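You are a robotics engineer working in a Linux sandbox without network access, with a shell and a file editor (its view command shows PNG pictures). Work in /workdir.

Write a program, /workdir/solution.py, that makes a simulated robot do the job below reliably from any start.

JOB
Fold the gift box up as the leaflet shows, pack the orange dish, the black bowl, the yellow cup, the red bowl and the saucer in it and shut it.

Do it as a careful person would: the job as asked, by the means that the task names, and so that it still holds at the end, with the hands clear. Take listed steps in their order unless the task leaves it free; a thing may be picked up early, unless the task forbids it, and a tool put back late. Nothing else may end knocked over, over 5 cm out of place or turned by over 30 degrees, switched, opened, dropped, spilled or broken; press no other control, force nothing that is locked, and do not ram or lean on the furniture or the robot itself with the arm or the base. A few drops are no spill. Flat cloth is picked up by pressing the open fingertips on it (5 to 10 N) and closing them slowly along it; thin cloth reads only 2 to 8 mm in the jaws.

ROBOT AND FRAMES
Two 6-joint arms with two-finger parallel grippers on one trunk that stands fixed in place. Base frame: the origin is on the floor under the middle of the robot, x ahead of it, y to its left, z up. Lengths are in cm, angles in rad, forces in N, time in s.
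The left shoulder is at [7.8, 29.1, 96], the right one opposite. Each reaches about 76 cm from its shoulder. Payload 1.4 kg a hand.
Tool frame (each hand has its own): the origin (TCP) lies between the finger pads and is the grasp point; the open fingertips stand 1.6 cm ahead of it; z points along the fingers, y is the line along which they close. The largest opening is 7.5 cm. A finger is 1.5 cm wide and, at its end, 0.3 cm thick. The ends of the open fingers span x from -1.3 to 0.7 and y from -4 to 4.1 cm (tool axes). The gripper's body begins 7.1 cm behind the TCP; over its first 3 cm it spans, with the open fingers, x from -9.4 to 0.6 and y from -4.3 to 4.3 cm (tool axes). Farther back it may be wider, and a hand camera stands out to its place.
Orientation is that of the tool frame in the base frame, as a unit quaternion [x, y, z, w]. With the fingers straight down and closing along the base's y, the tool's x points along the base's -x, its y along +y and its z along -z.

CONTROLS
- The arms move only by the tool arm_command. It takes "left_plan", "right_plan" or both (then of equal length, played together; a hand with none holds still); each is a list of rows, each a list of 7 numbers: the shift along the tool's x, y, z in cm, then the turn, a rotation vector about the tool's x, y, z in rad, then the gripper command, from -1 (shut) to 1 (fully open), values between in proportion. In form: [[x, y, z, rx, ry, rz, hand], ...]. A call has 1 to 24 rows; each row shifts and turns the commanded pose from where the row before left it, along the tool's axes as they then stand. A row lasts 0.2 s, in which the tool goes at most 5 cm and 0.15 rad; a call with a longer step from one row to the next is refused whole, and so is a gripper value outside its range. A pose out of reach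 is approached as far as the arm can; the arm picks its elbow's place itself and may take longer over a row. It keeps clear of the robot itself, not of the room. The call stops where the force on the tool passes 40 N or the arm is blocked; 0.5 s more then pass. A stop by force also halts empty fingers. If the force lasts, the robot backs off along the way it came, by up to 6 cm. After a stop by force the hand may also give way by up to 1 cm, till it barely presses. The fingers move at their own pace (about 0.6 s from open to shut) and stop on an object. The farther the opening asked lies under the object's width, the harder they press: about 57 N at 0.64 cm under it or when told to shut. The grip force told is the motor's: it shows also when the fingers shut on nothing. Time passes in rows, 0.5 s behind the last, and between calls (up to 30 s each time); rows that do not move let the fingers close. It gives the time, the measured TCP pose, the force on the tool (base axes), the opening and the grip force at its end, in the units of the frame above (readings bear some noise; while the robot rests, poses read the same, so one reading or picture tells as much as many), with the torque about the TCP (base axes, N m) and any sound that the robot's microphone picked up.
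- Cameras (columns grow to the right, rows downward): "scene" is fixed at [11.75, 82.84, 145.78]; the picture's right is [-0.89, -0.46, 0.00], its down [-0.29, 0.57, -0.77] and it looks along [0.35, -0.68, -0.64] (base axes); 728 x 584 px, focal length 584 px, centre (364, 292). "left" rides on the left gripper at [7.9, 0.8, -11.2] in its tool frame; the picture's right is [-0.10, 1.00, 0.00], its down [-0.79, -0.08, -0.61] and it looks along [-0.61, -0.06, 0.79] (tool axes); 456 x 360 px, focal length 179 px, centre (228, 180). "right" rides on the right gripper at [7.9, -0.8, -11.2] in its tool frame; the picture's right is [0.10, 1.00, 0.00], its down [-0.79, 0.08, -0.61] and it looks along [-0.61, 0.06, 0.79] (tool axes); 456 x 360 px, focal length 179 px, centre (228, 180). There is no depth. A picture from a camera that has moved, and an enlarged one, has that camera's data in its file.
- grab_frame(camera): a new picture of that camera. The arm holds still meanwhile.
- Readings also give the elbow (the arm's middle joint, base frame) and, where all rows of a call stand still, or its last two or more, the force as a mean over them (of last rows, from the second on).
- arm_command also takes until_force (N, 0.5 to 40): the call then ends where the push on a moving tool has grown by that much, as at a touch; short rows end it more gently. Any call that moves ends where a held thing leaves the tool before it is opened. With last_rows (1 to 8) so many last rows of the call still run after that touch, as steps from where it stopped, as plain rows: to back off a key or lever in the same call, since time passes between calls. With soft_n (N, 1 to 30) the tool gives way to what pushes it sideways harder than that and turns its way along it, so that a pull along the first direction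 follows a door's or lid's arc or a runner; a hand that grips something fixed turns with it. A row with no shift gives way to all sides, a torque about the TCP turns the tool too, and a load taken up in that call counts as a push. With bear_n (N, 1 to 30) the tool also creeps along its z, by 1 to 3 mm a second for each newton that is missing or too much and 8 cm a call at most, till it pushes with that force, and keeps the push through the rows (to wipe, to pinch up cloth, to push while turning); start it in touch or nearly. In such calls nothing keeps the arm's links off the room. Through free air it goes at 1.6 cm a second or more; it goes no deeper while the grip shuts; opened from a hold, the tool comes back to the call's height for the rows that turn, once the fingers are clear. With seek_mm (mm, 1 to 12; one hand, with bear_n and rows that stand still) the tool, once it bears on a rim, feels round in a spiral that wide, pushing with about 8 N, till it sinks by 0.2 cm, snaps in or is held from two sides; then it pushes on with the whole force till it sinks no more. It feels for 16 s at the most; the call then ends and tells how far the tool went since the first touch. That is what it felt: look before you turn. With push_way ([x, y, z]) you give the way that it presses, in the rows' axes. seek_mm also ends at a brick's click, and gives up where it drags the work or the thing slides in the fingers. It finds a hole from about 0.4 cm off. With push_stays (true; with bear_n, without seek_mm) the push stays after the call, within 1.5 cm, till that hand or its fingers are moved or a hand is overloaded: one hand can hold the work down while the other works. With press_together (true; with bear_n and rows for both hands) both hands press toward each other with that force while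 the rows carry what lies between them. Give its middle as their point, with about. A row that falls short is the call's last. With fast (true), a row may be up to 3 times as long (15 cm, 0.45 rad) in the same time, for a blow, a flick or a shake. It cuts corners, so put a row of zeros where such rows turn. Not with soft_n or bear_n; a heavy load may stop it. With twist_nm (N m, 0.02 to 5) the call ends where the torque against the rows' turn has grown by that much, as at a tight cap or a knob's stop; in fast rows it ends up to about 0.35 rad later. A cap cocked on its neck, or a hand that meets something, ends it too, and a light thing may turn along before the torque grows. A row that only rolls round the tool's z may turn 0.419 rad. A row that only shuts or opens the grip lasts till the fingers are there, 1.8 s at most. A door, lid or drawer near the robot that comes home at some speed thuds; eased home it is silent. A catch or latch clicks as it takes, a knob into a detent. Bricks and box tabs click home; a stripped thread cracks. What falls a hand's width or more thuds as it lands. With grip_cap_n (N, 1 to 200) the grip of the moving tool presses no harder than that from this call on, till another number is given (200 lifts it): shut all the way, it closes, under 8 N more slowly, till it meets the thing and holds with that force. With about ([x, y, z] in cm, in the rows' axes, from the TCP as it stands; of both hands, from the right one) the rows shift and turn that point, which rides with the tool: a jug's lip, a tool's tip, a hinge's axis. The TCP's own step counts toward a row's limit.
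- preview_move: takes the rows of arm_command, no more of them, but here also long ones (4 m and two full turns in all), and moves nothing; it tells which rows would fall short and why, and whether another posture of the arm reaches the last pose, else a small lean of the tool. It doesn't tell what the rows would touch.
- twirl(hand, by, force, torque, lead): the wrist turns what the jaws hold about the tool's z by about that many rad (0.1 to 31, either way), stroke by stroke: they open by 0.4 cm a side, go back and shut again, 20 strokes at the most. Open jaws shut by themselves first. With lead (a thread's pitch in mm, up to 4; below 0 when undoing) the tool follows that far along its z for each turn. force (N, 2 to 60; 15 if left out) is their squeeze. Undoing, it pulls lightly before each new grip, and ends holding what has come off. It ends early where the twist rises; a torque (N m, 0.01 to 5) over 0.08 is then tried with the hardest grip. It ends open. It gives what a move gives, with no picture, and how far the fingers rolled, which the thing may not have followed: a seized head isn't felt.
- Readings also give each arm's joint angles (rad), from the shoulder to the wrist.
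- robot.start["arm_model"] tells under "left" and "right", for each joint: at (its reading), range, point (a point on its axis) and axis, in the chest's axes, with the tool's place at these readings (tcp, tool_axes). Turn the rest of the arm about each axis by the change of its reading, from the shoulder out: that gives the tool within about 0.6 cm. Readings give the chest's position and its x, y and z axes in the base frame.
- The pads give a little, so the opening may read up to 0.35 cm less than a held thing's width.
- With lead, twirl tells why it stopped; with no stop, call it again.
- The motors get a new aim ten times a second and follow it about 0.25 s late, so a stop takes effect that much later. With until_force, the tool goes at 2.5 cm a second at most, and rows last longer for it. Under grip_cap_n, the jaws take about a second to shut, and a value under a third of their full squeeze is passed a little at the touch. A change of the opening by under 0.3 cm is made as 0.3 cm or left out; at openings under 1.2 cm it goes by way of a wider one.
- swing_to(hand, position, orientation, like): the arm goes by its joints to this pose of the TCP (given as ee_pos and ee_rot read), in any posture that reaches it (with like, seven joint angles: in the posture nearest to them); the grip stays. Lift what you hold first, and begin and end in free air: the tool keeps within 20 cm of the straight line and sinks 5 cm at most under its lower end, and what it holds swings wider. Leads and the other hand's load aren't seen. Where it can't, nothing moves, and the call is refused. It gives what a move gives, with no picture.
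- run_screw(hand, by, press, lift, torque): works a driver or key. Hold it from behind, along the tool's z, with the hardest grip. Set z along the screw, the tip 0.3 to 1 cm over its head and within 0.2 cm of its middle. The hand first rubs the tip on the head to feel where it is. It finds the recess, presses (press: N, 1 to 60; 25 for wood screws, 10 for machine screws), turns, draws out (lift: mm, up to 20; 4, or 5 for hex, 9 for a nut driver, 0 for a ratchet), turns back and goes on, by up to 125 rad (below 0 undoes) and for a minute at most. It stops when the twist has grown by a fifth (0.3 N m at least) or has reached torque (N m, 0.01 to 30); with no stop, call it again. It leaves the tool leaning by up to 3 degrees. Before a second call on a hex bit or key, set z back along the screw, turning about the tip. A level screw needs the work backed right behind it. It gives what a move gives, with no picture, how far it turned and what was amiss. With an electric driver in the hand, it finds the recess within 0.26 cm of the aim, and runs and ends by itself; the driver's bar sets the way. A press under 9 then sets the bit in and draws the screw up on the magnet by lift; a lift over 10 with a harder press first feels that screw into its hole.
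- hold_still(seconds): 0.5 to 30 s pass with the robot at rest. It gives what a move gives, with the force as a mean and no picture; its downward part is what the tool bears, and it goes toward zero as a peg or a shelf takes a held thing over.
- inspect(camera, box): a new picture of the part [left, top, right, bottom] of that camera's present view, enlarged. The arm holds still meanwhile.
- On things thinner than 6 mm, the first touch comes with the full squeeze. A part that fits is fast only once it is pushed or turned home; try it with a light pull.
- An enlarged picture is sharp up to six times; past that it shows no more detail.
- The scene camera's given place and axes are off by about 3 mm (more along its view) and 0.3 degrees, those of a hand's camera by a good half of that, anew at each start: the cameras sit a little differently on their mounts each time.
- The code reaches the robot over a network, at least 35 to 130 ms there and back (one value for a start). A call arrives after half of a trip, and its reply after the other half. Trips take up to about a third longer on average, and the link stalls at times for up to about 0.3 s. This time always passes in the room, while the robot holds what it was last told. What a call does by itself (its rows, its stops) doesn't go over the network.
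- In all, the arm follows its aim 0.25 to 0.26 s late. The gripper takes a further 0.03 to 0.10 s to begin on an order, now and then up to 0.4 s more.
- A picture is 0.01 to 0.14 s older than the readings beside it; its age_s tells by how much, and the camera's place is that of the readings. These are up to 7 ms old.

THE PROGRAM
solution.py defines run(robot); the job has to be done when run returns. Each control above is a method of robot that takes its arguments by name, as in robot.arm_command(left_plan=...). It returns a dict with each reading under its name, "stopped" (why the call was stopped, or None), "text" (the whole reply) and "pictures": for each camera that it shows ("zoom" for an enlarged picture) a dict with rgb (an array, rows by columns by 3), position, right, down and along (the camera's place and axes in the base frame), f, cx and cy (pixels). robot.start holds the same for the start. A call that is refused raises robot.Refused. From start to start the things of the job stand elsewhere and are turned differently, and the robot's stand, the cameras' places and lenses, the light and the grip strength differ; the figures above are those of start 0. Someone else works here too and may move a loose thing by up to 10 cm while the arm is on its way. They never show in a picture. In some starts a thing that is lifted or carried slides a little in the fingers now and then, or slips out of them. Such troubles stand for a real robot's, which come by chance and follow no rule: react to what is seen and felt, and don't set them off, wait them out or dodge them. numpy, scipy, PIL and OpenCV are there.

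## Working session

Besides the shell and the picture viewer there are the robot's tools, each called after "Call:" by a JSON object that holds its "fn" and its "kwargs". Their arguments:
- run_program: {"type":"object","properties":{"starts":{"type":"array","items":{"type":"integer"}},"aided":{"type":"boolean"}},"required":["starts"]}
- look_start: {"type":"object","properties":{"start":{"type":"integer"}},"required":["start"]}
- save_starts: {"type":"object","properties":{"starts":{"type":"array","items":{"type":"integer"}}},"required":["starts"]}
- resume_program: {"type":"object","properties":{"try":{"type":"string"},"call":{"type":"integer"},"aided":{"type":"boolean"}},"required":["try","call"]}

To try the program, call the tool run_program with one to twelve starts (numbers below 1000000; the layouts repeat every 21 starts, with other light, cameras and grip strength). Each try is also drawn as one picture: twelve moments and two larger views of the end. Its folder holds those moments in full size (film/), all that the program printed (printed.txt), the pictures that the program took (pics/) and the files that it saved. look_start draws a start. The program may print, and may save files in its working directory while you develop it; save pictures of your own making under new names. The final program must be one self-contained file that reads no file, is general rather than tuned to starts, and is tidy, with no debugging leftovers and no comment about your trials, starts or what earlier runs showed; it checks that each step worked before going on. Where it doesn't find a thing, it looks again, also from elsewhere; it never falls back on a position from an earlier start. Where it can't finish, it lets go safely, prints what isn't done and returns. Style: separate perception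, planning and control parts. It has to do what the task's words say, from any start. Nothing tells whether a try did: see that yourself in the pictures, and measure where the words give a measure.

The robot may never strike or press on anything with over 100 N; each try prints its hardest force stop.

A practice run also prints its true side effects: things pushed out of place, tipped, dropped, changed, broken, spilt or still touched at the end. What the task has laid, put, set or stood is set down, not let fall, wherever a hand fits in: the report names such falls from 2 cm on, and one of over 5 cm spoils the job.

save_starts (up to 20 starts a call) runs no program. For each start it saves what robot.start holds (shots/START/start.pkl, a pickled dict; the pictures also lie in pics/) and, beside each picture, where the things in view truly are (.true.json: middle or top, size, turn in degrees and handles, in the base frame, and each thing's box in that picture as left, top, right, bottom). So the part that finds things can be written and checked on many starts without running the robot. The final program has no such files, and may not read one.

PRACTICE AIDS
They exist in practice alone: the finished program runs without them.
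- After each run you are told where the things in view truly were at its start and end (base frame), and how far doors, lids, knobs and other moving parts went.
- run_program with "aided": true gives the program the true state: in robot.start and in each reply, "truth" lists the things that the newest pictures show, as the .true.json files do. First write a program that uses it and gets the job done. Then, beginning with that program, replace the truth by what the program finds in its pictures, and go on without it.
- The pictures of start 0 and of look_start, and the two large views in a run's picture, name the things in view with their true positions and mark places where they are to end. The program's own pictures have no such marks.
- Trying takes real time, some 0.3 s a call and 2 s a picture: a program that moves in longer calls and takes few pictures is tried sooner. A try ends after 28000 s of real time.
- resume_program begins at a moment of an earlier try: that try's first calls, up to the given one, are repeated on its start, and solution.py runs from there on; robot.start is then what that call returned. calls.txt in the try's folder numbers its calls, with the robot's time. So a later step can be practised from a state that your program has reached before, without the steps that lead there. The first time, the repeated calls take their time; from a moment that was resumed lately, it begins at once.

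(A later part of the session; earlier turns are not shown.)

```bash
cd /workdir; cat src/e_control.py src/f_job.py; cat dev/dbg.py; cat tmp/e10.py; cat dev/mk.sh dev/v.sh dev/lib.py
```

```text
# ======================================================================================
# Control
# ======================================================================================

class Arm:
    """One arm: turns goals into rows, allowing for its calibration, friction and softness."""

    def __init__(self, hand, belief, reply):
        self.hand, self.belief = hand, belief
        self.q = None
        self.read(reply)
        self.aim = self.q.copy()            # joint angles last commanded
        self.aim_pose = self.read_pose
        self.sag = np.zeros(6)              # lag at rest that is neither friction nor load
        self.heading = np.zeros(6)          # the way each joint last went
        self.grip = self.opening
        self.goal = Goal(self.point(), self.pose()[1])

    def read(self, reply):
        q = np.array(reply[self.hand + "_joint angles"])[[0, 1, 3, 4, 5, 6]]
        if self.q is not None:
            self.belief.arm_moved(self.hand, q - self.q)
        self.q = q
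        self.read_pose = (np.array(reply[self.hand + "_ee_pos"]),
                          Rotation.from_quat(reply[self.hand + "_ee_rot"]).as_matrix())
        self.opening = reply[self.hand + "_opening"]
        self.squeeze = reply[self.hand + "_grasp_force"]
        self.wrench = np.array([*reply[self.hand + "_wrist_force"], *reply[self.hand + "_moment"]])

    @property
    def strain(self):
        """Each joint's lag behind its command: its torque over its stiffness."""
        return self.aim - self.q - self.sag

    def twist_per_state(self):
        return self.belief.arm_twist(self.hand, self.q, self.strain)

    def pose(self):
        """The true TCP and orientation, as far as they are known."""
        twist = self.twist_per_state() @ self.belief.mean
        return self.read_pose[0] + twist[:3], turn(twist[3:]) @ self.read_pose[1]

    def point(self, at=TIP):
        tcp, rot = self.pose()
        return tcp + rot @ at

    def load(self, at=TIP):
        """The force that the tool exerts at a point, from the joints' lag."""
        tcp, rot = self.read_pose
        per_newton = jacobian(self.hand, self.q, tcp + rot @ at)[:3].T / 100 / JOINT_STIFFNESS[:, None]
        lag = self.strain - JOINT_SLACK * self.heading
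        return np.linalg.lstsq(per_newton / JOINT_SLACK[:, None], lag / JOINT_SLACK, rcond=None)[0]

    def lag_for(self, q, goal):
        tcp, rot = forward(self.hand, q)
        return give(self.hand, q, tcp + rot @ goal.at, goal.force, goal.moment)

    def posture(self):
        """The joint angles of a faultless arm that had its tool where this one truly is."""
        q = inverse(self.hand, *self.pose())
        return q if joint_margin(q) > -0.2 else self.q

    def joints_for(self, goal, guess):
        """The readings at which the tool is truly at a goal, and the lag that exerts its load."""
        q = guess
        for _ in range(3):
            lag = self.lag_for(q, goal)
            twist = self.belief.arm_twist(self.hand, q, lag) @ self.belief.mean
            q = inverse(self.hand, goal.tcp - twist[:3], turn(-twist[3:]) @ goal.rot)
            if joint_margin(q) < -0.1:
                raise Failed(f"the {self.hand} hand can't reach {np.round(goal.point)}")
        return q, self.lag_for(q, goal)

    def waypoints(self, goals, step, turn_step):
        """Goals a row apart, from where the tool is."""
        last = self.goal.but(point=self.point(self.goal.at), rot=self.pose()[1])
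        points = []
        for goal in goals:
            distance = np.linalg.norm(goal.point - last.tcp - last.rot @ goal.at)
            count = math.ceil(max(1, distance / step, np.linalg.norm(rotvec_of(last.rot.T @ goal.rot)) / turn_step,
                                  np.linalg.norm(goal.force - last.force) / 6))
            points += [last.toward(goal, (i + 1) / count) for i in range(count)]
            last = goal
        return points

    def aims(self, goals, step, turn_step):
        """Joint commands with finger openings, one a row."""
        q, lag, aims = self.q, self.lag_for(self.q, self.goal), []
        for goal in self.waypoints(goals, step, turn_step):
            q_next, lag_next = self.joints_for(goal, q)
            self.heading = np.where(np.abs(q_next - q) > 0.0015, np.sign(q_next - q),
                                    np.where(np.abs(lag_next - lag) > 0.003, np.sign(lag_next - lag), self.heading))
            q, lag = q_next, lag_next
            if goal.opening is not None:
                self.grip = goal.opening
            aims.append((q + lag + self.sag + JOINT_SLACK * self.heading, self.grip))
        self.goal = goals[-1]
        return aims

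    def rows(self, aims, limit=1):
        rows = []
        for aim, grip in aims:
            self.aim = np.clip(aim, JOINT_LOW, JOINT_HIGH)
            (tcp, rot), (tcp_next, rot_next) = self.aim_pose, forward(self.hand, self.aim)
            spin = rotvec_of(rot.T @ rot_next)
            count = math.ceil(max(1, np.linalg.norm(tcp_next - tcp) / 4.9 / limit, np.linalg.norm(spin) / 0.148 / limit))
            for i in range(count):
                shift = (rot @ turn(spin * i / count)).T @ (tcp_next - tcp) / count
                rows.append([*shift.tolist(), *(spin / count).tolist(),
                             float(np.clip(2 * grip / FULL_OPENING - 1, -1, 1))])
            self.aim_pose = tcp_next, rot_next
        return rows

    def learn_sag(self):
        """After a move through free air, whatever lag friction doesn't explain is sag."""
        self.sag = np.clip(self.aim - self.q - JOINT_SLACK * self.heading, -0.06, 0.06)

    def infer_command(self):
        """The robot has not taken the rows as given; the motors' torque tells where its command is."""
        self.aim = self.q + self.sag - give(self.hand, self.q, self.read_pose[0], self.wrench[:3], 100 * self.wrench[3:])
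        self.aim_pose = forward(self.hand, self.aim)
        self.goal = Goal(self.point(), self.pose()[1], force=self.load())

    def forget_command(self):
        """The robot has set its commanded pose to the measured one."""
        self.aim, self.aim_pose = self.q.copy(), self.read_pose
        self.heading = np.zeros(6)
        self.goal = Goal(self.point(), self.pose()[1])


class Rig:
    """Both arms and the cameras."""

    def __init__(self, robot):
        self.robot = robot
        self.belief = Belief()
        self.arms = {hand: Arm(hand, self.belief, robot.start) for hand in HANDS}
        self.scene_picture = robot.start["pictures"]["scene"]
        self.heard = self.stopped = ""

    @property
    def box(self):
        return self.belief.box

    def call(self, name, **arguments):
        reply = getattr(self.robot, name)(**arguments)
        if "left_joint angles" in reply:
            for arm in self.arms.values():
                arm.read(reply)
        return reply

    def play(self, plans, **options):
        """Sends rows; returns False if the robot stopped them."""
        length = max(len(rows) for rows in plans.values())
        for rows in plans.values():
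            rows += [[0.0] * 6 + rows[-1][6:]] * (length - len(rows))
        for first in range(0, length, 24):
            reply = self.call("arm_command", **options,
                              **{hand + "_plan": rows[first:first + 24] for hand, rows in plans.items()})
            if "out of reach" in reply["text"] and not reply["stopped"]:
                self.stopped = "out of reach"
                for hand in plans:
                    self.arms[hand].infer_command()
                return False
            if reply["stopped"]:
                self.stopped = reply["stopped"]
                for hand in plans:
                    self.arms[hand].forget_command()
                return False
        return True

    def move(self, goals, speed=10.0, free=False, dwell=0, **options):
        """Takes hands through lists of goals at about that many cm a second."""
        plans = {}
        for hand, path in goals.items():
            arm = self.arms[hand]
            aims = arm.aims(path, speed * 0.2, min(0.13, speed * 0.025))
            plans[hand] = arm.rows(aims + aims[-1:] * dwell)
        done = self.play(plans, **options)
        if free and done:
            for hand in goals:
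                self.arms[hand].learn_sag()
        return done

    def settle(self, hand, goal, tolerance=0.25, speed=10.0):
        """Moves through free air and corrects until the tool is at the goal."""
        arm = self.arms[hand]
        for _ in range(3):
            self.move({hand: [goal]}, speed, free=True)
            if (np.linalg.norm(arm.point(goal.at) - goal.point) < tolerance
                    and np.linalg.norm(rotvec_of(arm.pose()[1].T @ goal.rot)) < tolerance / 10):
                break

    def view(self, camera, picture=None):
        """A picture with its camera corrected and the robot's own parts masked."""
        if picture is None:
            picture = self.call("grab_frame", camera=camera)["pictures"][camera]
        if camera == "scene":
            matrix = np.zeros((6, len(self.belief.mean)))
            matrix[:, Belief.SCENE] = np.eye(6)
            view = View(picture, np.array(picture["position"], float), matrix)
        else:
            view = View(picture, self.arms[camera].read_pose[0], self.arms[camera].twist_per_state())
        view.correct(self.belief.mean)
        for hand, arm in self.arms.items():
            tcp, rot = arm.pose()
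            hulls = [hull @ rot.T + tcp for hull in hand_hulls(arm.opening)]
            if hand == camera:
                hulls = hulls[:-2]
            else:
                hulls += link_hulls(hand, arm.q)
            for hull in hulls:
                view.hide(hull, 0.15 if hand == camera else 0.5)
        return view

    def scene_close_up(self, centre, radius):
        """An enlarged view from the scene camera."""
        whole = self.view("scene", self.scene_picture)
        pixel, depth = whole.project(centre)
        height, width = whole.hidden.shape
        half = min(radius * whole.f / depth / height * 2, 1.0) * vec(width, height) / 2
        pixel = np.clip(pixel, half, vec(width, height) - half)
        window = [int(v) for v in (*(pixel - half), *(pixel + half))]
        return self.view("scene", self.call("inspect", camera="scene", box=window)["pictures"]["zoom"])



# ======================================================================================
# The job
# ======================================================================================

class Job:
    def __init__(self, rig, room):
        self.rig, self.room, self.planner = rig, room, Planner(room)
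        self.arms, self.belief = rig.arms, rig.belief

    @property
    def box(self):
        return self.rig.box

    # ---- Moving about and looking ----

    def travel(self, hand, goal):
        """Takes a hand through free air to a goal."""
        arm, other = self.arms[hand], self.arms[OTHER[hand]]
        route = self.planner.route(hand, arm.posture(), inverse(hand, goal.tcp, goal.rot), goal.opening, self.box,
                                   arm_balls(other.hand, other.posture(), other.opening))
        self.rig.move({hand: route}, 22, free=True)

    def rest(self, hand):
        goal = Goal(vec(27, 44 * HANDS[hand], TABLE + 24), axes(-UP, (-1, 0, 0)), TIP, 3.0)
        if np.linalg.norm(self.arms[hand].point() - goal.point) > 5:
            self.travel(hand, goal)

    def look(self, camera):
        return self.belief.update(self.rig.view(camera))

    def expect_fold(self, name, angle, spread):
        for crease in creases_of(name):
            self.belief.expect(crease, angle / len(creases_of(name)), spread if crease == name else 0.05)

    def get_ready(self, operation, height):
        """Brings the hands into place for an operation; returns the working hand and its crease."""
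        way = self.planner.choose(operation, self.box)
        if way is None:
            raise Failed(f"no way to reach the {operation.name}")
        if way.holder:
            self.hold(operation.holding, way.holder)
        else:
            self.rest(OTHER[way.hand])
        self.travel(way.hand, unloaded(operation.goals(self.box, way.style)[0]).but(height * UP))
        self.look(way.hand)
        return way.hand, way.style

    def hold(self, holding, way):
        goal = holding.goals(self.box, way.style)[0]
        self.rest(OTHER[way.hand])
        self.travel(way.hand, unloaded(goal).but(5 * UP))
        self.look(way.hand)
        goal = holding.goals(self.box, way.style)[0]
        self.rig.settle(way.hand, unloaded(goal).but(UP), 0.4)
        self.rig.move({way.hand: [unloaded(goal), goal]}, 5)

    def lift(self, hand, height):
        """Takes the load off a hand and raises it."""
        arm = self.arms[hand]
        goal = unloaded(arm.goal).but(point=arm.point(arm.goal.at))
        self.rig.move({hand: [goal, goal.but(height * UP)]}, 10, free=True)

    def insist(self, hand, path, speed, **options):
        """Follows a path under load.  Jaws that close round a turning panel may be taken for a lost grip."""
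        arm = self.arms[hand]
        for _ in range(4):
            if self.rig.move({hand: path}, speed, **options):
                return True
            if "left the tool" not in self.rig.stopped:
                return False
            misses = [np.linalg.norm(arm.point(goal.at) - goal.point) for goal in path]
            path = path[min(int(np.argmin(misses)) + 1, len(path) - 1):]
        return False

    # ---- Folding ----

    def push_against(self, hand, path, speed, **options):
        """Moves the working hand while the holding one takes up most of its sideways push."""
        holder = self.arms[OTHER[hand]].goal
        counter = [holder.but(force=np.append(-0.3 * goal.force[:2], holder.force[2])) for goal in path]
        return self.rig.move({hand: path, OTHER[hand]: counter}, speed, **options)

    def push_once(self, operation, hand, style, peak):
        arm, crease = self.arms[hand], operation.section(self.box, style)
        overlap = operation.overlap(crease)
        start = crease.push(crease.rest, overlap)
        beside = start.but(0.7 * crease.out)
        grounded = start.point[2] - crease.corner < TABLE + 0.25
        self.rig.settle(hand, beside.but(0.8 * grounded * UP), 0.3, 8)
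        down = -5 * grounded * UP
        first = operation.goal(crease, crease.rest, overlap)
        self.push_against(hand, [beside.but(force=down), start.but(force=down), first.but(force=first.force + down)], 4)
        error = grounded * (arm.point(start.at) - start.point) * UP
        angle, lead, most = crease.rest, 0.0, crease.rest
        for aim in [*steps(crease.rest, peak, 7 * DEG if overlap < 0.2 else 18 * DEG), peak, peak, peak]:
            path = [operation.goal(crease, a, overlap).but(error + lead * crease.spin(a) @ crease.up)
                    for a in steps(angle, aim, 8 * DEG)]
            done = self.push_against(hand, path, 4, dwell=3 if aim == angle else 0)
            angle = aim
            reached, depth, misfit = crease.pushed_to(arm.point(start.at) - error, overlap)
            self.trace(operation.name, hand, aim, reached, depth, lead, misfit)
            if not done or misfit > 1.2 or abs(reached - aim) > 35 * DEG:
                break
            most = max(most, reached)
            lead = float(np.clip(lead + (aim - reached) * (crease.length - depth), -2.5, 2.5))
        rest = max(crease.rest, kept_angle(operation.name, most))
        path = [crease.push(a, overlap, crease_moment(operation.name, a, rest), 2) for a in steps(most, rest, 8 * DEG)]
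        clear = unloaded(path[-1]).but(1.5 * crease.out)
        self.push_against(hand, path + [clear, clear.but((overlap + 3) * UP)], 7)
        self.expect_fold(operation.name, rest, 12 * DEG)
        self.belief.loosen_place(0.5)
        self.look(hand)

    def take_edge(self, operation):
        """Folds a raised panel to the operation's peak and keeps hold of it."""
        hand, style = self.get_ready(operation, 4.5)
        crease = operation.section(self.box, style)
        bite = operation.bite(crease)
        self.rig.settle(hand, crease.fork(crease.rest, bite, 0, 0.7, 0.7), speed=8)
        self.rig.move({hand: [crease.fork(crease.rest, bite, operation.PRESS)]}, 4, dwell=2, grip_cap_n=200)
        self.insist(hand, [crease.fork(angle, bite, operation.PRESS)
                           for angle in steps(crease.rest, operation.peak, 5 * DEG)], 5)
        return hand, style, bite

    def let_go(self, operation, hand, style, bite, box):
        """Lets a panel spring back slowly, so that it doesn't flick the box away."""
        rest = max(box.fold(operation.name), kept_angle(operation.name, operation.peak))
        crease = operation.section(box.folded(operation.name, rest), style)
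        path = [crease.fork(angle, bite, 4) for angle in steps(operation.peak, rest, 6 * DEG)]
        path += [crease.fork(rest, bite, 0, gap / 2, gap) for gap in steps(0, 1.6, 0.25)]
        self.insist(hand, path + [path[-1].but((bite + 3) * UP)], 7)
        self.expect_fold(operation.name, rest, 10 * DEG)
        self.belief.loosen_place(0.8)

    def bend(self, name, peak):
        operation = Bend(name, peak)
        hand, style, bite = self.take_edge(operation)
        self.rig.call("hold_still", seconds=5)
        self.let_go(operation, hand, style, bite, self.box)
        for child, panel in PANELS.items():
            if panel.parent == name and peak > 130 * DEG:
                self.belief.loosen(child, 8 * DEG)
        self.look(hand)

    def swing(self, name, peak):
        operation = Swing(name, peak)
        hand, style = self.get_ready(operation, 5)
        crease = operation.section(self.box, style)
        self.rig.settle(hand, crease.grip(crease.rest, operation.OUT, 2.5), 0.3, 8)
        self.rig.move({hand: [crease.grip(crease.rest, operation.OUT)]}, 4, dwell=3, grip_cap_n=25)
        self.insist(hand, [crease.grip(angle, operation.OUT) for angle in steps(crease.rest, peak, 7 * DEG)], 8)
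        self.rig.call("hold_still", seconds=4)
        crease.rest = max(crease.rest, kept_angle(name, peak))
        path = [crease.grip(angle, operation.OUT) for angle in steps(peak, crease.rest, 7 * DEG)]
        path += [crease.grip(crease.rest, operation.OUT, opening) for opening in steps(0.3, 2.7, 0.6)]
        self.insist(hand, path + [path[-1].but(6 * UP)], 8)
        self.expect_fold(name, crease.rest, 10 * DEG)
        self.belief.loosen(PANELS[name].parent, 2 * DEG)
        self.belief.loosen_place(0.2)
        self.look(hand)
        self.lift(OTHER[hand], 6)

    def carry(self, name, target):
        """Slides the box to a place, holding it by a raised side."""
        operation = Bend(name, max(SQUARE, self.box.fold(name)))
        hand, style, bite = self.take_edge(operation)
        start = self.box
        shift = vec(target.x - start.x, target.y - start.y, target.yaw - start.yaw)
        boxes = [start.placed(*(vec(start.x, start.y, start.yaw) + part * shift))
                 for part in steps(0, 1, 1 / (np.linalg.norm(shift * vec(1, 1, 20)) + 1))]
        self.insist(hand, [operation.section(box, style).fork(operation.peak, bite, 5) for box in boxes], 6)
        for key, value in zip(("x", "y", "yaw"), (target.x, target.y, target.yaw)):
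            self.belief.expect(key, value, 0.01)
        self.let_go(operation, hand, style, bite, boxes[-1])
        self.look(hand)

import pickle, traceback, base64, time, json, zlib
np.set_printoptions(precision=2, suppress=True, linewidth=200)
LOG=open('log.txt','w')
def log(*a): print(*a,file=LOG,flush=True)
D=math.degrees; RAD=math.radians
def overlay(box,view):
    z=2 if view.rgb.shape[1]<500 else 1.25
    im=cv2.resize(view.rgb,None,fx=z,fy=z,interpolation=cv2.INTER_CUBIC).copy()
    index,points,across,miss,w=match_rims(box,view,3)
    for p,m,ww in zip(view.project(points)[0],miss,w):
        cv2.circle(im,tuple(((p+.5)*z*4).astype(int).tolist()),5,(0,255,0) if ww>.2 and abs(m)<1.5*(1 if z==2 else 2) else (255,0,0),-1,cv2.LINE_AA,2)
    return im
class Spy:
    def __init__(s,robot,n): s.r=robot; s.n=n; s.start=robot.start; s.Refused=robot.Refused; s.truth={}; s.fresh={}; s.t=0; s.upd(robot.start)
    def upd(s,r):
        if r.get('truth'):
            s.fresh={t['name']:t for t in r['truth']}; s.truth.update(s.fresh)
        s.t=r.get('t',s.t)
    def __getattr__(s,name):
        def f(**k):
            s.n+=1
            r=getattr(s.r,name)(**k); s.upd(r)
            if 'left_wrist_force' in r: s.last=r
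            if r.get('stopped'): log(s.n,'STOP',r['stopped'][:75])
            for l in r['text'].split('\n'):
                if any(w in l for w in('sound','click','hear','short','thud')): log(s.n,'TXT',l.replace('out of reach, approached as far as the arm can','SHORT')[:130]) if name!='preview_move' else 0
            return r
        return f
def tname(n): return 'gift box '+n.replace('near','left').replace('far','right').replace('wing','lid wing').replace('flap','lid flap')
def short(n): return ''.join(w[0] for w in n.split()) if ' ' in n else n
def report(rig,tag='',views=()):
    s=rig.robot; b=rig.box; t=s.fresh.get('gift box')
    a=' '.join(f"{short(n)} {D(b.angles[n]):.0f}"+(f"±{D(rig.belief.spread(n)):.0f}" if rig.belief.spread(n)>.035 else '')+(f"/{s.fresh[tname(n)]['now']:.0f}" if tname(n) in s.fresh else '') for n in NAMES[1:] if abs(b.angles[n])>.04 or abs(s.fresh.get(tname(n),{}).get('now',0))>2)
    log(f"{s.n} t{s.t:.0f} {tag} sh{rig.belief.last_fit.share:.2f}/{rig.belief.last_fit.matched}/{rig.belief.last_fit.surprise:.0f} box {b.x:.1f},{b.y:.1f},{D(b.yaw):.0f}"+(f"/{t['centre'][0]},{t['centre'][1]},{t['yaw']:.0f}"+(f" tilt{t['tilt']}" if t['tilt'] else '') if t else ''),a)
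    for i,v in enumerate(views):
        cv2.imwrite(f'o{s.n:04d}_{i}.jpg',overlay(b,v)[...,::-1],[1,88])
def show(rig,hand,tag='',at=None,goal=None):
    a=rig.arms[hand]; b=rig.box; goal=goal or a.goal; at=goal.at if at is None else at
    log(f"{rig.robot.n} {tag} {hand[0]} at",b.local(a.point(at)).round(1),'goal',b.local(goal.tcp+goal.rot@at).round(1),'drot',np.degrees(b.rot.T@rotvec_of(a.pose()[1]@goal.rot.T)).round(),'F',(b.rot.T@a.load(at)).round(),'o',a.opening,a.squeeze)
def freeze(job):
    r=job.rig.robot; job.rig.robot=None; pic=job.rig.scene_picture; job.rig.scene_picture={**pic,'rgb':np.zeros_like(pic['rgb'])}
    try: return pickle.dumps((r.n,r.truth,job))
    finally: job.rig.robot=r; job.rig.scene_picture=pic
import sys, types
_m=sys.modules.setdefault('sol',types.ModuleType('sol'))
for _k,_v in list(globals().items()):
    if isinstance(_v,type) and _v.__module__==Job.__module__: setattr(_m,_k,_v)
for _k,_v in vars(_m).items():
    if isinstance(_v,type): _v.__module__='sol'
def mark(job,tag=''):
    open(f's{job.rig.robot.n}.pkl','wb').write(zlib.compress(freeze(job))); log('MARK',job.rig.robot.n,tag)
class FakeRoom:
    def __init__(s,edge): s.edge=edge
    def table_margin(s,p): return p[...,0]-s.edge
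    def obstacles(s): return np.array([[s.edge+42,y,z] for y in range(-20,21,2) for z in range(74,100,2)],float)
FakeRoom.__module__='sol'; _m.FakeRoom=FakeRoom
def tfold(rig,n): return RAD(rig.robot.truth[tname(n)]['now'])
CHEAT=False
_update=Belief.update
def update(self,view,*a,**k):
    rig=JOB.rig; before=(self.mean.copy(),self.cov.copy()); ok=_update(self,view,*a,**k)
    pickle.dump((before,{k:v for k,v in vars(view).items() if k!='log'},rig.robot.fresh,self.mean),open(f'v{rig.robot.n:04d}.pkl','wb'))
    report(rig,'look' if ok else 'NOFIT',[view])
    if CHEAT:
        b=self.box; t=rig.robot.fresh.get('gift box'); bad=[n for n in NAMES[1:] if tname(n) in rig.robot.fresh and abs(wrap(tfold(rig,n)-b.angles[n]))>.07 and n!='wall top']
        if bad or not ok or (t and math.hypot(t['centre'][0]-b.x,t['centre'][1]-b.y)>1.0):
            self.mean,self.cov=before; from_truth(rig)
            for n in NAMES[1:]:
                if tname(n) in rig.robot.fresh: self.expect(n,tfold(rig,n),.01)
            ok=_update(self,view); log('   CHEAT',bad,ok)
    return ok
Belief.update=update
_choose=Planner.choose
def choose(self,op,box):
    t=time.time(); w=_choose(self,op,box)
    log(' choose',type(op).__name__,op.name,w and (w.hand,[round(float(x),2) for x in w.style if np.ndim(x)==0],w.holder and (np.round(w.holder.style[0],1),np.degrees(w.holder.style[1]).round(),round(D(w.holder.style[2])))),f'{time.time()-t:.1f}s'); return w
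Planner.choose=choose
_move=Rig.move
VERB=True
def move(self,goals,speed=10.0,free=False,**k):
    r=_move(self,goals,speed,free,**k)
    if VERB and not free:
        for h in goals: show(self,h,'',goals[h][-1].at,goals[h][-1])
    return r
Rig.move=move
def run(robot):
    global JOB
    try:
        if STATE:
            n,truth,JOB=pickle.loads(zlib.decompress(base64.b64decode(STATE))); JOB.rig.robot=Spy(robot,n); JOB.rig.robot.truth=truth
        else: JOB=start(Rig(Spy(robot,0)))
        main(JOB)
    except Exception: log(traceback.format_exc()[-700:])
    pickle.dump(REC,open('rec.pkl','wb'))
def from_truth(rig):
    t=rig.robot.truth['gift box']
    for n,v,s in(('x',t['centre'][0],.3),('y',t['centre'][1],.3),('yaw',RAD(t['yaw']),.015)): rig.belief.expect(n,v,s)

def trace(job,n,h,aim,reached,depth,lead,mis):
    job.rig.view(h); t=job.rig.robot.truth; a=job.arms[h]; o=job.arms[OTHER[h]]; b=job.box
    log(f"   {job.rig.robot.n} t{job.rig.robot.t:.0f} aim {D(aim):.0f} got {D(reached):.0f}/{t[tname(n)]['now']:.0f} dep {depth:.1f} mis {mis:.1f} lead {lead:.1f} box",t['gift box']['centre'][:2],t['gift box']['yaw'],t['gift box']['tilt'],'F',(b.rot.T@a.load()).round(),(b.rot.T@o.load()).round())
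Job.trace=trace

def first_looks(job):
    for k,v,s in(('x',43,9),('y',-5,10),('yaw',0,.35)): job.belief.expect(k,v,s)
    for c in('scene','left','right'): _update(job.belief,job.rig.view(c,job.rig.robot.start['pictures'][c]))
    report(job.rig,'first')

REC=[]
_read=Arm.read
def read(self,reply):
    _read(self,reply)
    if hasattr(self,'aim'): REC.append((self.hand,self.aim.copy(),self.q.copy(),self.sag.copy(),self.wrench.copy(),self.heading.copy(),reply.get('stopped')))
Arm.read=read
CHEAT=True; VERB=False
def start(rig): return Job(rig,FakeRoom(23))
def fold(job,n,peak):
    op=Push(n,RAD(peak)); h,style=job.get_ready(op,4)
    for i in range(3):
        if job.box.fold(n)<RAD(3): job.push_once(op,h,style,RAD(28))
    job.push_once(op,h,style,op.peak)
    job.lift(OTHER[h],6); mark(job,n)
def main(job):
    first_looks(job)
    fold(job,'near side',140); job.carry('near side',Box(40,-10,RAD(18))); mark(job,'carried'); fold(job,'far side',65)
#!/bin/bash
# usage: mk.sh body.py [run call]
cd /workdir
cat src/[a-y]_*.py dev/dbg.py > solution.py
if [ -n "$2" ]; then echo "STATE='$(base64 -w0 runs/$(printf %03d $2)_*/s$3.pkl)'" >> solution.py; else echo "STATE=None" >> solution.py; fi
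cat $1 >> solution.py
python3 -m py_compile solution.py
#!/bin/bash
# usage: v.sh [cols] [from to | list]   (R=run number)
cd /workdir; if [ -n "$R" ]; then d=$(ls -d runs/$(printf %03d $R)_*); else d=$(ls -d runs/* | sort -V | tail -1); fi
cut -c1-230 $d/log.txt | tail -${N:-70}
python3 - $d ${1:-3} $2 <<'P'
import sys; sys.path.insert(0,'/workdir/dev')
from util import *
f=sorted(glob.glob(sys.argv[1]+'/o*.jpg')); num=lambda x:int(os.path.basename(x)[1:5])
if len(sys.argv)>3:
    a=sys.argv[3]
    f=[x for x in f if (int(a.split('-')[0])<=num(x)<=int(a.split('-')[1]) if '-' in a else num(x) in map(int,a.split(',')))]
ims=[]
for x in f[-24:]:
    im=np.array(Image.open(x).convert('RGB')); cv2.putText(im,os.path.basename(x)[1:-4],(5,40),0,1.3,(255,255,0),3); ims.append(im)
cols=int(sys.argv[2])
if ims: sheet(ims,cols,'/workdir/tmp/a.png',min(1.0,1500/cols/max(i.shape[1] for i in ims)))
P
import glob,json,pickle,sys,time
for f in sorted(glob.glob('/workdir/src/[a-y]_*.py')): exec(compile(open(f).read(),f,'exec'))
from PIL import Image
sys.path.insert(0,'/workdir/dev')
from util import sheet,last,run as rundir,load
np.set_printoptions(precision=2, suppress=True, linewidth=200)
D=math.degrees
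def overlay(box,view,z=1.5):
    im=cv2.resize(view.rgb,None,fx=z,fy=z,interpolation=cv2.INTER_CUBIC).copy()
    h=cv2.resize(view.hidden,None,fx=z,fy=z,interpolation=cv2.INTER_NEAREST)
    im[h>0]=im[h>0]*0.6+vec(0,0,70)
    index,points,across,miss,w=match_rims(box,view,3)
    for p,m,ww in zip(view.project(points)[0],miss,w):
        cv2.circle(im,tuple(((p+.5)*z*4).astype(int).tolist()),5,(0,255,0) if ww>.2 and abs(m)<1.5 else (255,0,0),-1,cv2.LINE_AA,2)
    return im
class R0:
    def __init__(s,n):
        s.start=pickle.load(open(f'/workdir/shots/{n}/start.pkl','rb'))
        s.truth={t['name']:t for c in('left','right','scene') for t in (lambda j:j if isinstance(j,list) else j['things'])(json.load(open(f'/workdir/shots/{n}/pics/000_{c}.true.json')))}
```

```bash
cd /workdir; cat src/c_see.py
```

```text
# ======================================================================================
# Perception
# ======================================================================================

def rim_samples(spacing=0.6):
    """Points on the panels' rims: panel, place, outward normal, and the crease they lie on."""
    rows = []
    loops = [(name, panel.outline, 1) for name, panel in PANELS.items()]
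    loops += [("floor", np.array(slot), -1) for slot in SLOTS]
    for name, outline, sense in loops:
        for a, b in zip(outline, np.roll(outline, -1, 0)):
            length = np.linalg.norm(b - a)
            count = int(length / spacing)
            normal = vec(b[1] - a[1], a[0] - b[0]) / length
            if inside(outline, ((a + b) / 2 + 0.02 * normal)[None])[0] == (sense > 0):
                normal = -normal
            for i in range(count):
                point = a + (b - a) * (i + 0.5) / count
                beyond = (point + 0.05 * normal)[None]
                crease = 0
                for other, panel in PANELS.items():
                    if other != name and sense > 0 and inside(panel.outline, beyond)[0]:
                        crease = max(NAMES.index(other), NAMES.index(name))
                rows.append((NAMES.index(name), *point, 0, *normal, 0, crease))
    rows = np.array(rows)
    return rows[:, 0].astype(int), rows[:, 1:4], rows[:, 4:7], rows[:, 7].astype(int)


RIM_PANEL, RIM_POINT, RIM_NORMAL, RIM_CREASE = rim_samples()


def carried_by(name):
    """Indices of a panel and of all that hang on it."""
    group = [name]
    for other, panel in PANELS.items():
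        if panel.parent in group:
            group.append(other)
    return [NAMES.index(n) for n in group]


CARRIED = {name: np.isin(np.arange(len(NAMES)), carried_by(name)) for name in NAMES}
CARD_CHROMA = vec(0.27, -0.38)      # log(R / G) and log(B / G) of brown card in white light


class View:
    """A picture with its camera, whose pose is corrected by a small twist about a pivot."""

    def __init__(self, picture, pivot, twist_per_state):
        self.rgb = np.asarray(picture["rgb"])
        self.log = np.log(cv2.GaussianBlur(self.rgb.astype(np.float32), (0, 0), 0.7) + 6)
        self.given_at = np.array(picture["position"], float)
        self.given_rot = axes(picture["along"], picture["right"])
        self.f = float(picture["f"])
        self.centre = vec(picture["cx"], picture["cy"]) - 0.5
        self.pivot = pivot
        self.twist_per_state = twist_per_state
        self.hidden = np.zeros(self.rgb.shape[:2], np.uint8)
        self.card = CARD_CHROMA

    def correct(self, state):
        twist = self.twist_per_state @ state
        spin = turn(twist[3:])
        self.rot = spin @ self.given_rot
        self.moved_pivot = self.pivot + twist[:3]
        self.at = self.moved_pivot + spin @ (self.given_at - self.pivot)

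    def project(self, points):
        """Pixels and depths of points."""
        local = (np.asarray(points, float) - self.at) @ self.rot
        depth = local[..., 2]
        return self.centre + self.f * local[..., :2] / np.maximum(depth, 0.5)[..., None], depth

    def on_level(self, pixels, height):
        """Where the rays of pixels meet a level plane."""
        flat = (np.asarray(pixels, float) - self.centre) / self.f
        rays = np.concatenate([flat, np.ones_like(flat[..., :1])], -1) @ self.rot.T
        return self.at + rays * ((height - self.at[2]) / np.minimum(rays[..., 2:], -1e-3))

    def hide(self, hull, grow):
        """Marks what a convex body covers."""
        pixels, depth = self.project(hull)
        if depth.min() > 1.0:
            outline = cv2.convexHull(np.clip(pixels, -5000, 5000).astype(np.int32))
            cv2.fillConvexPoly(self.hidden, outline, 1)
            cv2.polylines(self.hidden, [outline], True, 1, max(1, int(2 * grow * self.f / depth.mean())))

    def shows(self, points, border=3):
        pixels, depth = self.project(points)
        height, width = self.hidden.shape
        column, row = np.round(pixels).astype(int).T
        within = ((depth > 3) & (column >= border) & (column < width - border)
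                  & (row >= border) & (row < height - border))
        return within & (self.hidden[row.clip(0, height - 1), column.clip(0, width - 1)] == 0)

    def sample(self, image, pixels):
        pixels = pixels.astype(np.float32)
        return cv2.remap(image, pixels[..., 0], pixels[..., 1], cv2.INTER_LINEAR,
                         borderMode=cv2.BORDER_REPLICATE)


def chroma(log):
    return np.stack([log[..., 0] - log[..., 1], log[..., 2] - log[..., 1]], -1)


def card_likeness(log, card):
    off = chroma(log) - card
    along = off @ unit(card)
    across = off @ unit((card[1], -card[0]))
    return np.exp(-0.5 * ((along / 0.2) ** 2 + (across / 0.09) ** 2))


def rough_card_likeness(log):
    """The same for card under any light."""
    off = chroma(log) - CARD_CHROMA
    along, across = off @ unit(CARD_CHROMA), off @ unit((CARD_CHROMA[1], -CARD_CHROMA[0]))
    return np.exp(-0.5 * ((along / 0.2) ** 2 + (across / 0.11) ** 2))


def visible_rims(box, view, wanted=None):
    """The rim points on the faces that the camera sees: index, place and normal in the picture."""
    frames = box.frames()
    rots = np.array([frames[n][0] for n in NAMES])
    shifts = np.array([frames[n][1] for n in NAMES])
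    folded = np.array([True] + [abs(box.angles[n]) > 0.6 for n in NAMES[1:]])
    keep = folded[RIM_CREASE] if wanted is None else folded[RIM_CREASE] & wanted[RIM_PANEL]
    index = np.flatnonzero(keep)
    rot = rots[RIM_PANEL[index]]
    points = np.einsum("nij,nj->ni", rot, RIM_POINT[index]) + shifts[RIM_PANEL[index]]
    normals = np.einsum("nij,nj->ni", rot, RIM_NORMAL[index])
    sight = view.at - points
    facing = np.einsum("ni,ni->n", sight, rot[:, :, 2]) / np.linalg.norm(sight, axis=1)
    points = points + np.sign(facing)[:, None] * rot[:, :, 2] * CARD / 2
    concave = (RIM_CREASE[index] > 0) & (facing > 0)
    points = points - concave[:, None] * normals * CARD / 2
    good = view.shows(points) & (np.abs(facing) > 0.1)
    for k, name in enumerate(NAMES):
        eye = (view.at - shifts[k]) @ rots[k]
        spot = (points - 0.1 * normals - shifts[k]) @ rots[k]
        behind = good & (spot[:, 2] * np.sign(eye[2]) < -0.05) & (RIM_PANEL[index] != k)
        if behind.any():
            part = (spot[behind, 2] / (spot[behind, 2] - eye[2]))[:, None]
            good[behind] = ~inside(PANELS[name].outline, (spot[behind] * (1 - part) + eye * part)[:, :2])
    index, points, normals, rot = index[good], points[good], normals[good], rot[good]
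    pixels = view.project(points)[0]
    along = view.project(points + 0.1 * np.cross(rot[:, :, 2], normals))[0] - pixels
    across = np.stack([along[:, 1], -along[:, 0]], 1) / (np.linalg.norm(along, axis=1)[:, None] + 1e-9)
    outward = view.project(points + 0.1 * normals)[0] - pixels
    across *= np.sign(np.einsum("ni,ni->n", across, outward))[:, None]
    return index, points, pixels, across


def edge_strength(view, pixels, across, reach):
    """How much each place on the normals looks like the end of a card face, within +-reach px."""
    steps = np.arange(-reach - 3, reach + 4)
    line = pixels[:, None] + steps[None, :, None] * across[:, None]
    along = np.stack([across[:, 1], -across[:, 0]], 1)[:, None]
    log = sum(view.sample(view.log, line + k * along) for k in (-1.5, 0, 1.5)) / 3
    step = log[:, 4:-2] - log[:, 2:-4]
    contrast = np.abs(step.mean(2)) + np.linalg.norm(chroma(step), axis=2)
    strength = card_likeness(log[:, :-6], view.card) * contrast / (contrast + 0.25)
    return strength * (view.sample(view.hidden, line[:, 3:-3]) == 0)


def learn_card_colour(box, view):
    """Takes the card's colour in this picture from where the box should be."""
    _, _, pixels, across = visible_rims(box, view)
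    if len(pixels) > 10:
        log = view.sample(view.log, pixels[:, None] - across[:, None] * vec(4, 9, 15)[:, None])
        log = log.reshape(-1, 3)
        colours = chroma(log)[np.linalg.norm(chroma(log) - CARD_CHROMA, axis=1) < 0.28]
        if len(colours) > 20:
            view.card = np.median(colours, 0)


def match_rims(box, view, reach, wanted=None):
    """Pairs rim points with edges in the picture: index, point, normal, miss (px) and weight."""
    index, points, pixels, across = visible_rims(box, view, wanted)
    if len(index) == 0:
        return index, points, across, np.zeros(0), np.zeros(0)
    strength = edge_strength(view, pixels, across, reach + 1)
    middle = strength[:, 1:-1]
    peaks = middle * (middle >= strength[:, :-2]) * (middle >= strength[:, 2:])
    offsets = np.arange(-reach, reach + 1)
    best = (peaks * np.exp(-0.5 * (offsets / reach) ** 2)).argmax(1)
    rows = np.arange(len(index))
    low, top, high = (strength[rows, best + k] for k in range(3))
    miss = offsets[best] + np.clip(0.5 * (high - low) / (2 * top - low - high + 1e-6), -0.5, 0.5)
    weight = np.clip((peaks[rows, best] - 0.12) / 0.3, 0, 1) * np.where(RIM_CREASE[index] > 0, 0.3, 1)
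    return index, points, across, miss, weight


def rim_support(box, view, wanted):
    """Evidence for a state of the box: rim points on edges count for it, the others against."""
    index, _, pixels, across = visible_rims(box, view, wanted)
    if len(index) == 0:
        return 0.0
    reach = int(np.clip(round(0.15 * view.f / np.linalg.norm(view.at - box.point(UP))), 1, 8))
    strength = edge_strength(view, pixels, across, reach).max(1)
    return float(((np.minimum(strength, 0.6) - 0.2) * np.where(RIM_CREASE[index], 0.3, 1)).sum())


def silhouette_points(box, view):
    """Points that should look like card (+1), and points of the table round it that shouldn't (-1)."""
    card = card_points(box)[::4]
    grid = np.array(list(itertools.product(np.arange(-19, 19.1, 1.5), np.arange(-25, 40, 1.5), [0])))
    table = grid @ box.rot.T + box.point((0, 0, 0))
    table = table[cKDTree(card[:, :2]).query(table[:, :2])[0] < 5]
    free = np.ones(len(table), bool)
    for name, (rot, shift) in box.frames().items():
        eye, spot = (view.at - shift) @ rot, (table - shift) @ rot
        part = (spot[:, 2] / (spot[:, 2] - eye[2]))[:, None]
        free &= ~inside(PANELS[name].outline, (spot * (1 - part) + eye * part)[:, :2])
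    return np.vstack([card, table[free]]), np.repeat([1.0, -1.0], [len(card), free.sum()])


def silhouette_scores(box, view, points, signs, likeness, changes):
    """How well the card's silhouette fits, for many twists of the camera with shifts of the box."""
    spins = Rotation.from_rotvec(changes[:, 3:6]).as_matrix()
    yaws = Rotation.from_rotvec(changes[:, 8:9] * UP).as_matrix()
    middle = box.point((0, 0, 0))
    centres = middle + changes[:, 6:9] * vec(1, 1, 0) - view.moved_pivot - changes[:, :3]
    moved = ((points - middle) @ yaws.swapaxes(1, 2) + centres[:, None]) @ spins + view.moved_pivot
    pixels, depth = view.project(moved)
    values = cv2.remap(likeness, *pixels.astype(np.float32).transpose(2, 0, 1), cv2.INTER_NEAREST) * (depth > 3)
    return (values * signs + 0.5 * (values == 0)).sum(1)


class Fit:
    """An estimate from one picture, with the rim points that agree and its distance from the prior."""

    def __init__(self, mean, cov, matched, visible, surprise):
        self.mean, self.cov, self.matched, self.surprise = mean, cov, matched, surprise
        self.share = matched / (visible + 3)
        self.merit = matched - 2 * (visible - matched) - surprise


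class Belief:
    """Joint estimate, with covariance, of the box and of the errors of arms and scene camera.

    An arm's part holds joint offsets (6), a shift (3), sag under its own weight (3), give under
    load (6) and a local remainder (6) that fades as the arm moves on.
    """

    ARM = {"left": slice(0, 24), "right": slice(24, 48)}
    SCENE = slice(48, 54)
    INDEX = {name: 54 + i for i, name in enumerate(["x", "y", "yaw"] + NAMES[1:])}
    LOCAL_SPREAD = np.repeat([0.13, 0.004], 3)

    def __init__(self):
        arm = np.concatenate([[0.01] * 3, [0.05] * 3, [1.0] * 3, [0.02] * 3, [0.06] * 6, self.LOCAL_SPREAD])
        spread = np.concatenate([arm, arm, [0.35] * 3, [0.005] * 3, [5, 5, 0.3], [0.003] * 14])
        self.mean = np.zeros(len(spread))
        self.cov = np.diag(spread ** 2)
        for part in self.ARM.values():
            self.mean[part][12:18] = 0.1
            self.tie_shift_to_offsets(part)

    def tie_shift_to_offsets(self, part):
        """The readings place a downward tool to about a centimetre, whatever its turn's error."""
        hand = "left" if part.start == 0 else "right"
        q = inverse(hand, vec(40, 15 * HANDS[hand], TABLE + 8), np.diag([-1.0, 1, -1]))
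        rows = self.arm_twist(hand, q, np.zeros(6))[:3]
        gain = self.cov @ rows.T @ np.linalg.inv(rows @ self.cov @ rows.T + 0.7 ** 2 * np.eye(3))
        self.cov = self.cov - gain @ rows @ self.cov

    def arm_twist(self, hand, q, strain):
        """The matrix that gives, from the state, the twist of the true tool from the read one."""
        tcp, rot, (shoulder, elbow, pitch, wrist) = arm_chain(hand, q)
        jac = jacobian(hand, q, tcp)
        out = rz(-HANDS[hand] * q[0])[:, 0]
        levers = vec((pitch + 0.5 * elbow - 1.5 * shoulder) @ out / 50 - 1, (pitch - elbow) @ out / 25 - 1,
                     (wrist + 3 * rot[:, 2] - pitch) @ out / 10)
        matrix = np.zeros((6, len(self.mean)))
        matrix[:, self.ARM[hand]] = np.hstack([jac, np.eye(6, 3), jac[:, 1:4] * levers, -jac * strain, np.eye(6)])
        return matrix

    def arm_moved(self, hand, joint_change):
        local = np.arange(self.ARM[hand].stop - 6, self.ARM[hand].stop)
        keep = math.exp(-np.linalg.norm(joint_change * vec(2, 2, 2, 1, 1, 0.5)) / 1.0)
        self.mean[local] *= keep
        self.cov[local] *= keep
        self.cov[:, local] *= keep
        self.cov[local, local] += (1 - keep ** 2) * self.LOCAL_SPREAD ** 2

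    @property
    def box(self):
        value = {name: float(self.mean[i]) for name, i in self.INDEX.items()}
        return Box(value.pop("x"), value.pop("y"), value.pop("yaw"), value)

    def spread(self, name):
        return math.sqrt(self.cov[self.INDEX[name], self.INDEX[name]])

    def expect(self, name, value, spread):
        """Starts a quantity anew from a guess."""
        i = self.INDEX[name]
        self.mean[i], self.cov[i], self.cov[:, i] = value, 0, 0
        self.cov[i, i] = spread ** 2

    def loosen(self, name, spread):
        self.cov[self.INDEX[name], self.INDEX[name]] += spread ** 2

    def loosen_place(self, shift):
        for name, spread in (("x", shift), ("y", shift), ("yaw", shift / 12)):
            self.loosen(name, spread)

    def search(self, view, seed=0):
        """Moves the estimate to where the card's silhouette fits the picture, however far that is."""
        view.correct(self.mean)
        box, generator = self.box, np.random.default_rng(seed)
        points, signs = silhouette_points(box, view)
        likeness = np.tanh(2 * np.log(rough_card_likeness(view.log) / 0.25 + 1e-3)) * (view.hidden == 0)
        rows = np.vstack([view.twist_per_state, np.eye(len(self.mean))[[self.INDEX[k] for k in ("x", "y", "yaw")]]])
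        prior = rows @ self.cov @ rows.T + 1e-10 * np.eye(9)
        root, mean, cov = np.linalg.cholesky(prior), np.zeros(9), 2.5 * np.eye(9)
        for count in (1200, 500, 400, 300, 300, 300, 300):
            draws = generator.multivariate_normal(mean, cov, count)
            scores = silhouette_scores(box, view, points, signs, likeness.astype(np.float32), draws @ root.T)
            best = draws[np.argsort(dot(draws, draws) - scores)[:35]]
            mean, cov = best.mean(0), 1.2 * np.cov(best.T) + 0.1 * cov
        self.mean = self.mean + self.cov @ rows.T @ np.linalg.solve(prior, root @ mean)

    def rim_rows(self, box, view, span, wanted):
        """Linearised equations from a view, and the counts of matched and of visible rim points."""
        reach = int(np.clip(span * view.f / np.linalg.norm(view.at - box.point(UP)), 2, 40))
        index, points, across, miss, weight = match_rims(box, view, reach, wanted)
        pixels, depth = view.project(points)
        lateral = dot(across, pixels - view.centre)
        grad = np.column_stack([view.f * across, -lateral]) / depth[:, None] @ view.rot.T
        rows = np.hstack([-grad, np.cross(grad, points - view.moved_pivot)]) @ view.twist_per_state
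        rows[:, self.INDEX["x"]], rows[:, self.INDEX["y"]] = grad[:, 0], grad[:, 1]
        rows[:, self.INDEX["yaw"]] = np.cross(points - box.point(UP), grad)[:, 2]
        frames = box.frames()
        for name in NAMES[1:]:
            rot, shift = frames[name]
            moment = np.cross(points - rot @ PANELS[name].hinge - shift, grad) @ (rot @ PANELS[name].axis)
            rows[:, self.INDEX[name]] = moment * CARRIED[name][RIM_PANEL[index]]
        noise = np.hypot(0.5, 0.06 * view.f / depth)
        cut = RIM_CREASE[index] == 0
        matched = cut & (weight > 0.3) & (np.abs(miss) < 2.5 * noise)
        return rows / noise[:, None], miss / noise, weight, np.maximum(1, 0.3 * reach / noise), matched.sum(), cut.sum()

    def fit(self, view, prior, span, wanted=None):
        """Draws the model onto the edges that lie within span cm of it."""
        precision = np.linalg.inv(self.cov)
        spans = [span]
        while spans[-1] > 0.26:
            spans.append(max(0.25, spans[-1] * 0.75))
        for span in [spans[0]] + spans + [0.25]:
            view.correct(self.mean)
            rows, miss, weight, width, matched, visible = self.rim_rows(self.box, view, span, wanted)
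            step = np.zeros(len(prior))
            for _ in range(3):
                trust = 0.25 * weight * np.minimum(width, 3) / (width ** 2 + (miss - rows @ step) ** 2)
                normal = (rows.T * trust) @ rows + precision
                step = np.linalg.solve(normal, (rows.T * trust) @ miss + precision @ (prior - self.mean))
            self.mean = self.mean + step
        view.correct(self.mean)
        cov = np.linalg.inv(normal)
        return Fit(self.mean, (cov + cov.T) / 2, matched, visible, (self.mean - prior) @ precision @ (self.mean - prior))

    def scan(self, view, name, known):
        """Tries the angles of one crease and takes the best supported."""
        i, box = self.INDEX[name], self.box
        reach = 4 * self.spread(name)
        step = 0.22 / max(4.0, PANELS[name].length * (3 if name in ("back wall", "front wall") else 1))
        angles = np.arange(max(-0.1, self.mean[i] - reach), min(math.pi, self.mean[i] + reach), step)
        scores = [rim_support(box.copy(**{name: a}), view, CARRIED[name] & known)
                  - 0.5 * ((a - self.mean[i]) / self.spread(name)) ** 2 for a in angles]
        self.mean[i] = angles[int(np.argmax(scores))]

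    def attempt(self, view, prior, span):
        """Fits the panels whose angles are known, then finds the others one by one."""
        unsure = [name for name in NAMES[1:] if self.spread(name) > 0.06]

        def known():
            return ~np.any([CARRIED[name] for name in unsure] + [np.zeros(len(NAMES), bool)], 0)

        view.correct(self.mean)
        learn_card_colour(self.box, view)
        fit = self.fit(view, prior, span, known())
        if not unsure:
            return fit
        while unsure:
            self.scan(view, unsure.pop(0), known())
        return self.fit(view, prior, 0.5)

    def update(self, view, least_share=0.7):
        """Takes in a picture.  Where it doesn't show the box as believed, nothing changes."""
        prior, fits = self.mean.copy(), []
        for seed in range(4):
            self.mean = prior.copy()
            if seed:
                self.search(view, seed)
            fits.append(self.attempt(view, prior, (0.8, 0.8, 1.3, 0.5)[seed]))
            if fits[-1].share > 0.88 and fits[-1].surprise < 25 and (seed or fits[-1].matched > 120):
                break
        best = self.last_fit = max(fits, key=lambda fit: fit.merit)
        good = best.matched >= 30 and best.share >= least_share and best.surprise < 80
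        self.mean, self.cov = (best.mean, best.cov) if good else (prior, self.cov)
        view.correct(self.mean)
        return good
```

View /workdir/start0/pics/000_scene.png

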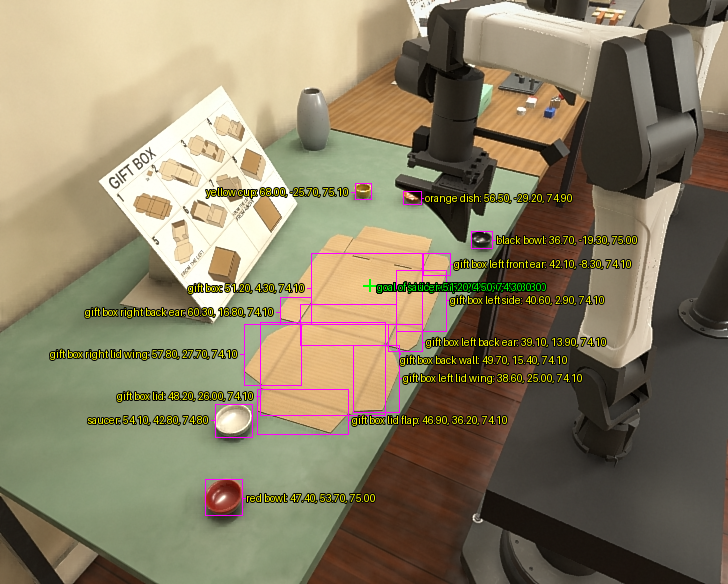

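```bash
cd /workdir; ls runs | tail -5; ls runs/032_start2 runs/032_start2/pics | head -80; cut -c1-200 runs/032_start2/log.txt | head -30; cat dev/util.py
```

```text
030_start10
030_start2
031_start10
032_start10
032_start2
runs/032_start2:
calls.txt
film
film.png
log.txt
o0003_0.jpg
o0007_0.jpg
o0013_0.jpg
o0019_0.jpg
o0025_0.jpg
o0031_0.jpg
o0035_0.jpg
pics
printed.txt
rec.pkl
s32.pkl
solution.py
v0003.pkl
v0007.pkl
v0013.pkl
v0019.pkl
v0025.pkl
v0031.pkl
v0035.pkl

runs/032_start2/pics:
000_left.json
000_left.png
000_right.json
000_right.png
000_scene.json
000_scene.png
004_right.json
004_right.png
010_left.json
010_left.png
015_left.json
015_left.png
017_left.json
017_left.png
022_left.json
022_left.png
025_left.json
025_left.png
030_left.json
030_left.png
032_left.json
032_left.png
037_left.json
037_left.png
040_left.json
040_left.png
045_left.json
045_left.png
0 t0 first sh0.98/326/2 box 40.2,-2.6,-11/39.8,-2.5,-11 
 choose Push near side ('left', [0.0, 1.0, 0.52, -0.35], (array([10.4,  0. ]), array([22.,  0.,  0.]), 240)) 1.8s
3 t11 look sh0.97/167/2 box 40.2,-2.6,-11/39.8,-2.5,-11 
7 t19 look sh0.96/141/2 box 40.2,-2.7,-11/39.8,-2.5,-11 
   11 t24 aim 6 got 117/-0 dep 0.0 mis 1.3 lead 0.0 box [39.8, -2.5] -11.0 0 F [ 1. -1. -1.] [ -3.   0. -19.]
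13 t28 look sh0.96/156/0 box 40.2,-2.6,-11/39.8,-2.5,-11 
   17 t33 aim 7 got 117/-0 dep 0.0 mis 1.3 lead 0.0 box [39.8, -2.5] -11.0 0 F [ 1. -1. -1.] [ -3.  -0. -18.]
19 t37 look sh0.96/155/0 box 40.2,-2.6,-11/39.8,-2.5,-11 
   23 t43 aim 6 got 116/-0 dep 0.0 mis 0.9 lead 0.0 box [39.8, -2.4] -11.0 0 F [ 1. -0. -0.] [ -3.   0. -19.]
25 t46 look sh0.94/153/0 box 40.2,-2.6,-11/39.8,-2.5,-11 
   29 t52 aim 6 got 116/-0 dep 0.0 mis 1.0 lead 0.0 box [39.8, -2.4] -11.0 0 F [ 2. -1. -1.] [ -3.   0. -18.]
31 t56 look sh0.96/154/0 box 40.2,-2.5,-11/39.8,-2.4,-11 
MARK 32 near side
 choose Bend near side ('left', [0.0, 1.0, 0.0], None) 0.2s
35 t66 look sh0.97/148/12 box 40.2,-3.0,-11/39.8,-2.4,-11 
36 TXT left hand SHORT: row 5 (row 5: the arm would meet the robot's body; short by 1.5 cm and 0.0 rad)
37 TXT left hand SHORT: row 2 (row 2: the arm would meet the robot's body; short by 0.5 cm and 0.0 rad)
38 TXT left hand SHORT: row 1 (row 1: the arm would meet the robot's body; short by 1.3 cm and 0.017 rad)
39 TXT left hand SHORT: row 1 (row 1: the arm would meet the robot's body; short by 1.2 cm and 0.035 rad)
^^^^^^^^^^^^^^^^^^^^^^^^^^^^^^^^^^^^^^^^^^^^^^^
  File "solution.py", line 1501, in insist
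    if self.rig.move({hand: path}, speed, **options):
       ~~~~~~~~~~~~~^^^^^^^^^^^^^^^^^^^^^^^^^^^^^^^^
  File "solution.py", line 1691, in move
    r=_move(self,goals,speed,free,**k)
  File "solution.py", line 1384, in move
    aims = arm.aims(path, speed * 0.2, min(0.13, speed * 0.025))
  File "solution.py", line 1297, in aims
    q_next, lag_next = self.joints_for(goal, q)
                       ~~~~~~~~~~~~~~~^^^^^^^^^
import json,glob,os,numpy as np,cv2
from PIL import Image
np.set_printoptions(precision=2, suppress=True, linewidth=200)
def last(): return sorted(glob.glob('/workdir/runs/*'))[-1]
def run(n): return glob.glob(f'/workdir/runs/{n:03d}_*')[0]
def load(path):
    c=json.load(open(path[:-4]+'.json'))
    c={k:(np.array(v) if isinstance(v,list) else v) for k,v in c.items()}
    c['rgb']=np.array(Image.open(path).convert('RGB'))
    return c
def proj(c,P):
    d=np.asarray(P,float)-c['position']
    z=d@c['along']
    return np.stack([c['cx']+c['f']*(d@c['right'])/z,c['cy']+c['f']*(d@c['down'])/z],-1)
def sheet(ims,cols,out,scale=1.0):
    ims=[Image.open(i).convert('RGB') if isinstance(i,str) else (Image.fromarray(i) if isinstance(i,np.ndarray) else i) for i in ims]
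    w=int(max(i.width for i in ims)*scale);h=int(max(i.height for i in ims)*scale)
    W=Image.new('RGB',(w*cols,h*((len(ims)+cols-1)//cols)))
    for k,im in enumerate(ims):
        s=min(w/im.width,h/im.height)
        W.paste(im.resize((int(im.width*s),int(im.height*s)),Image.LANCZOS),((k%cols)*w,(k//cols)*h))
    W.save(out)
```

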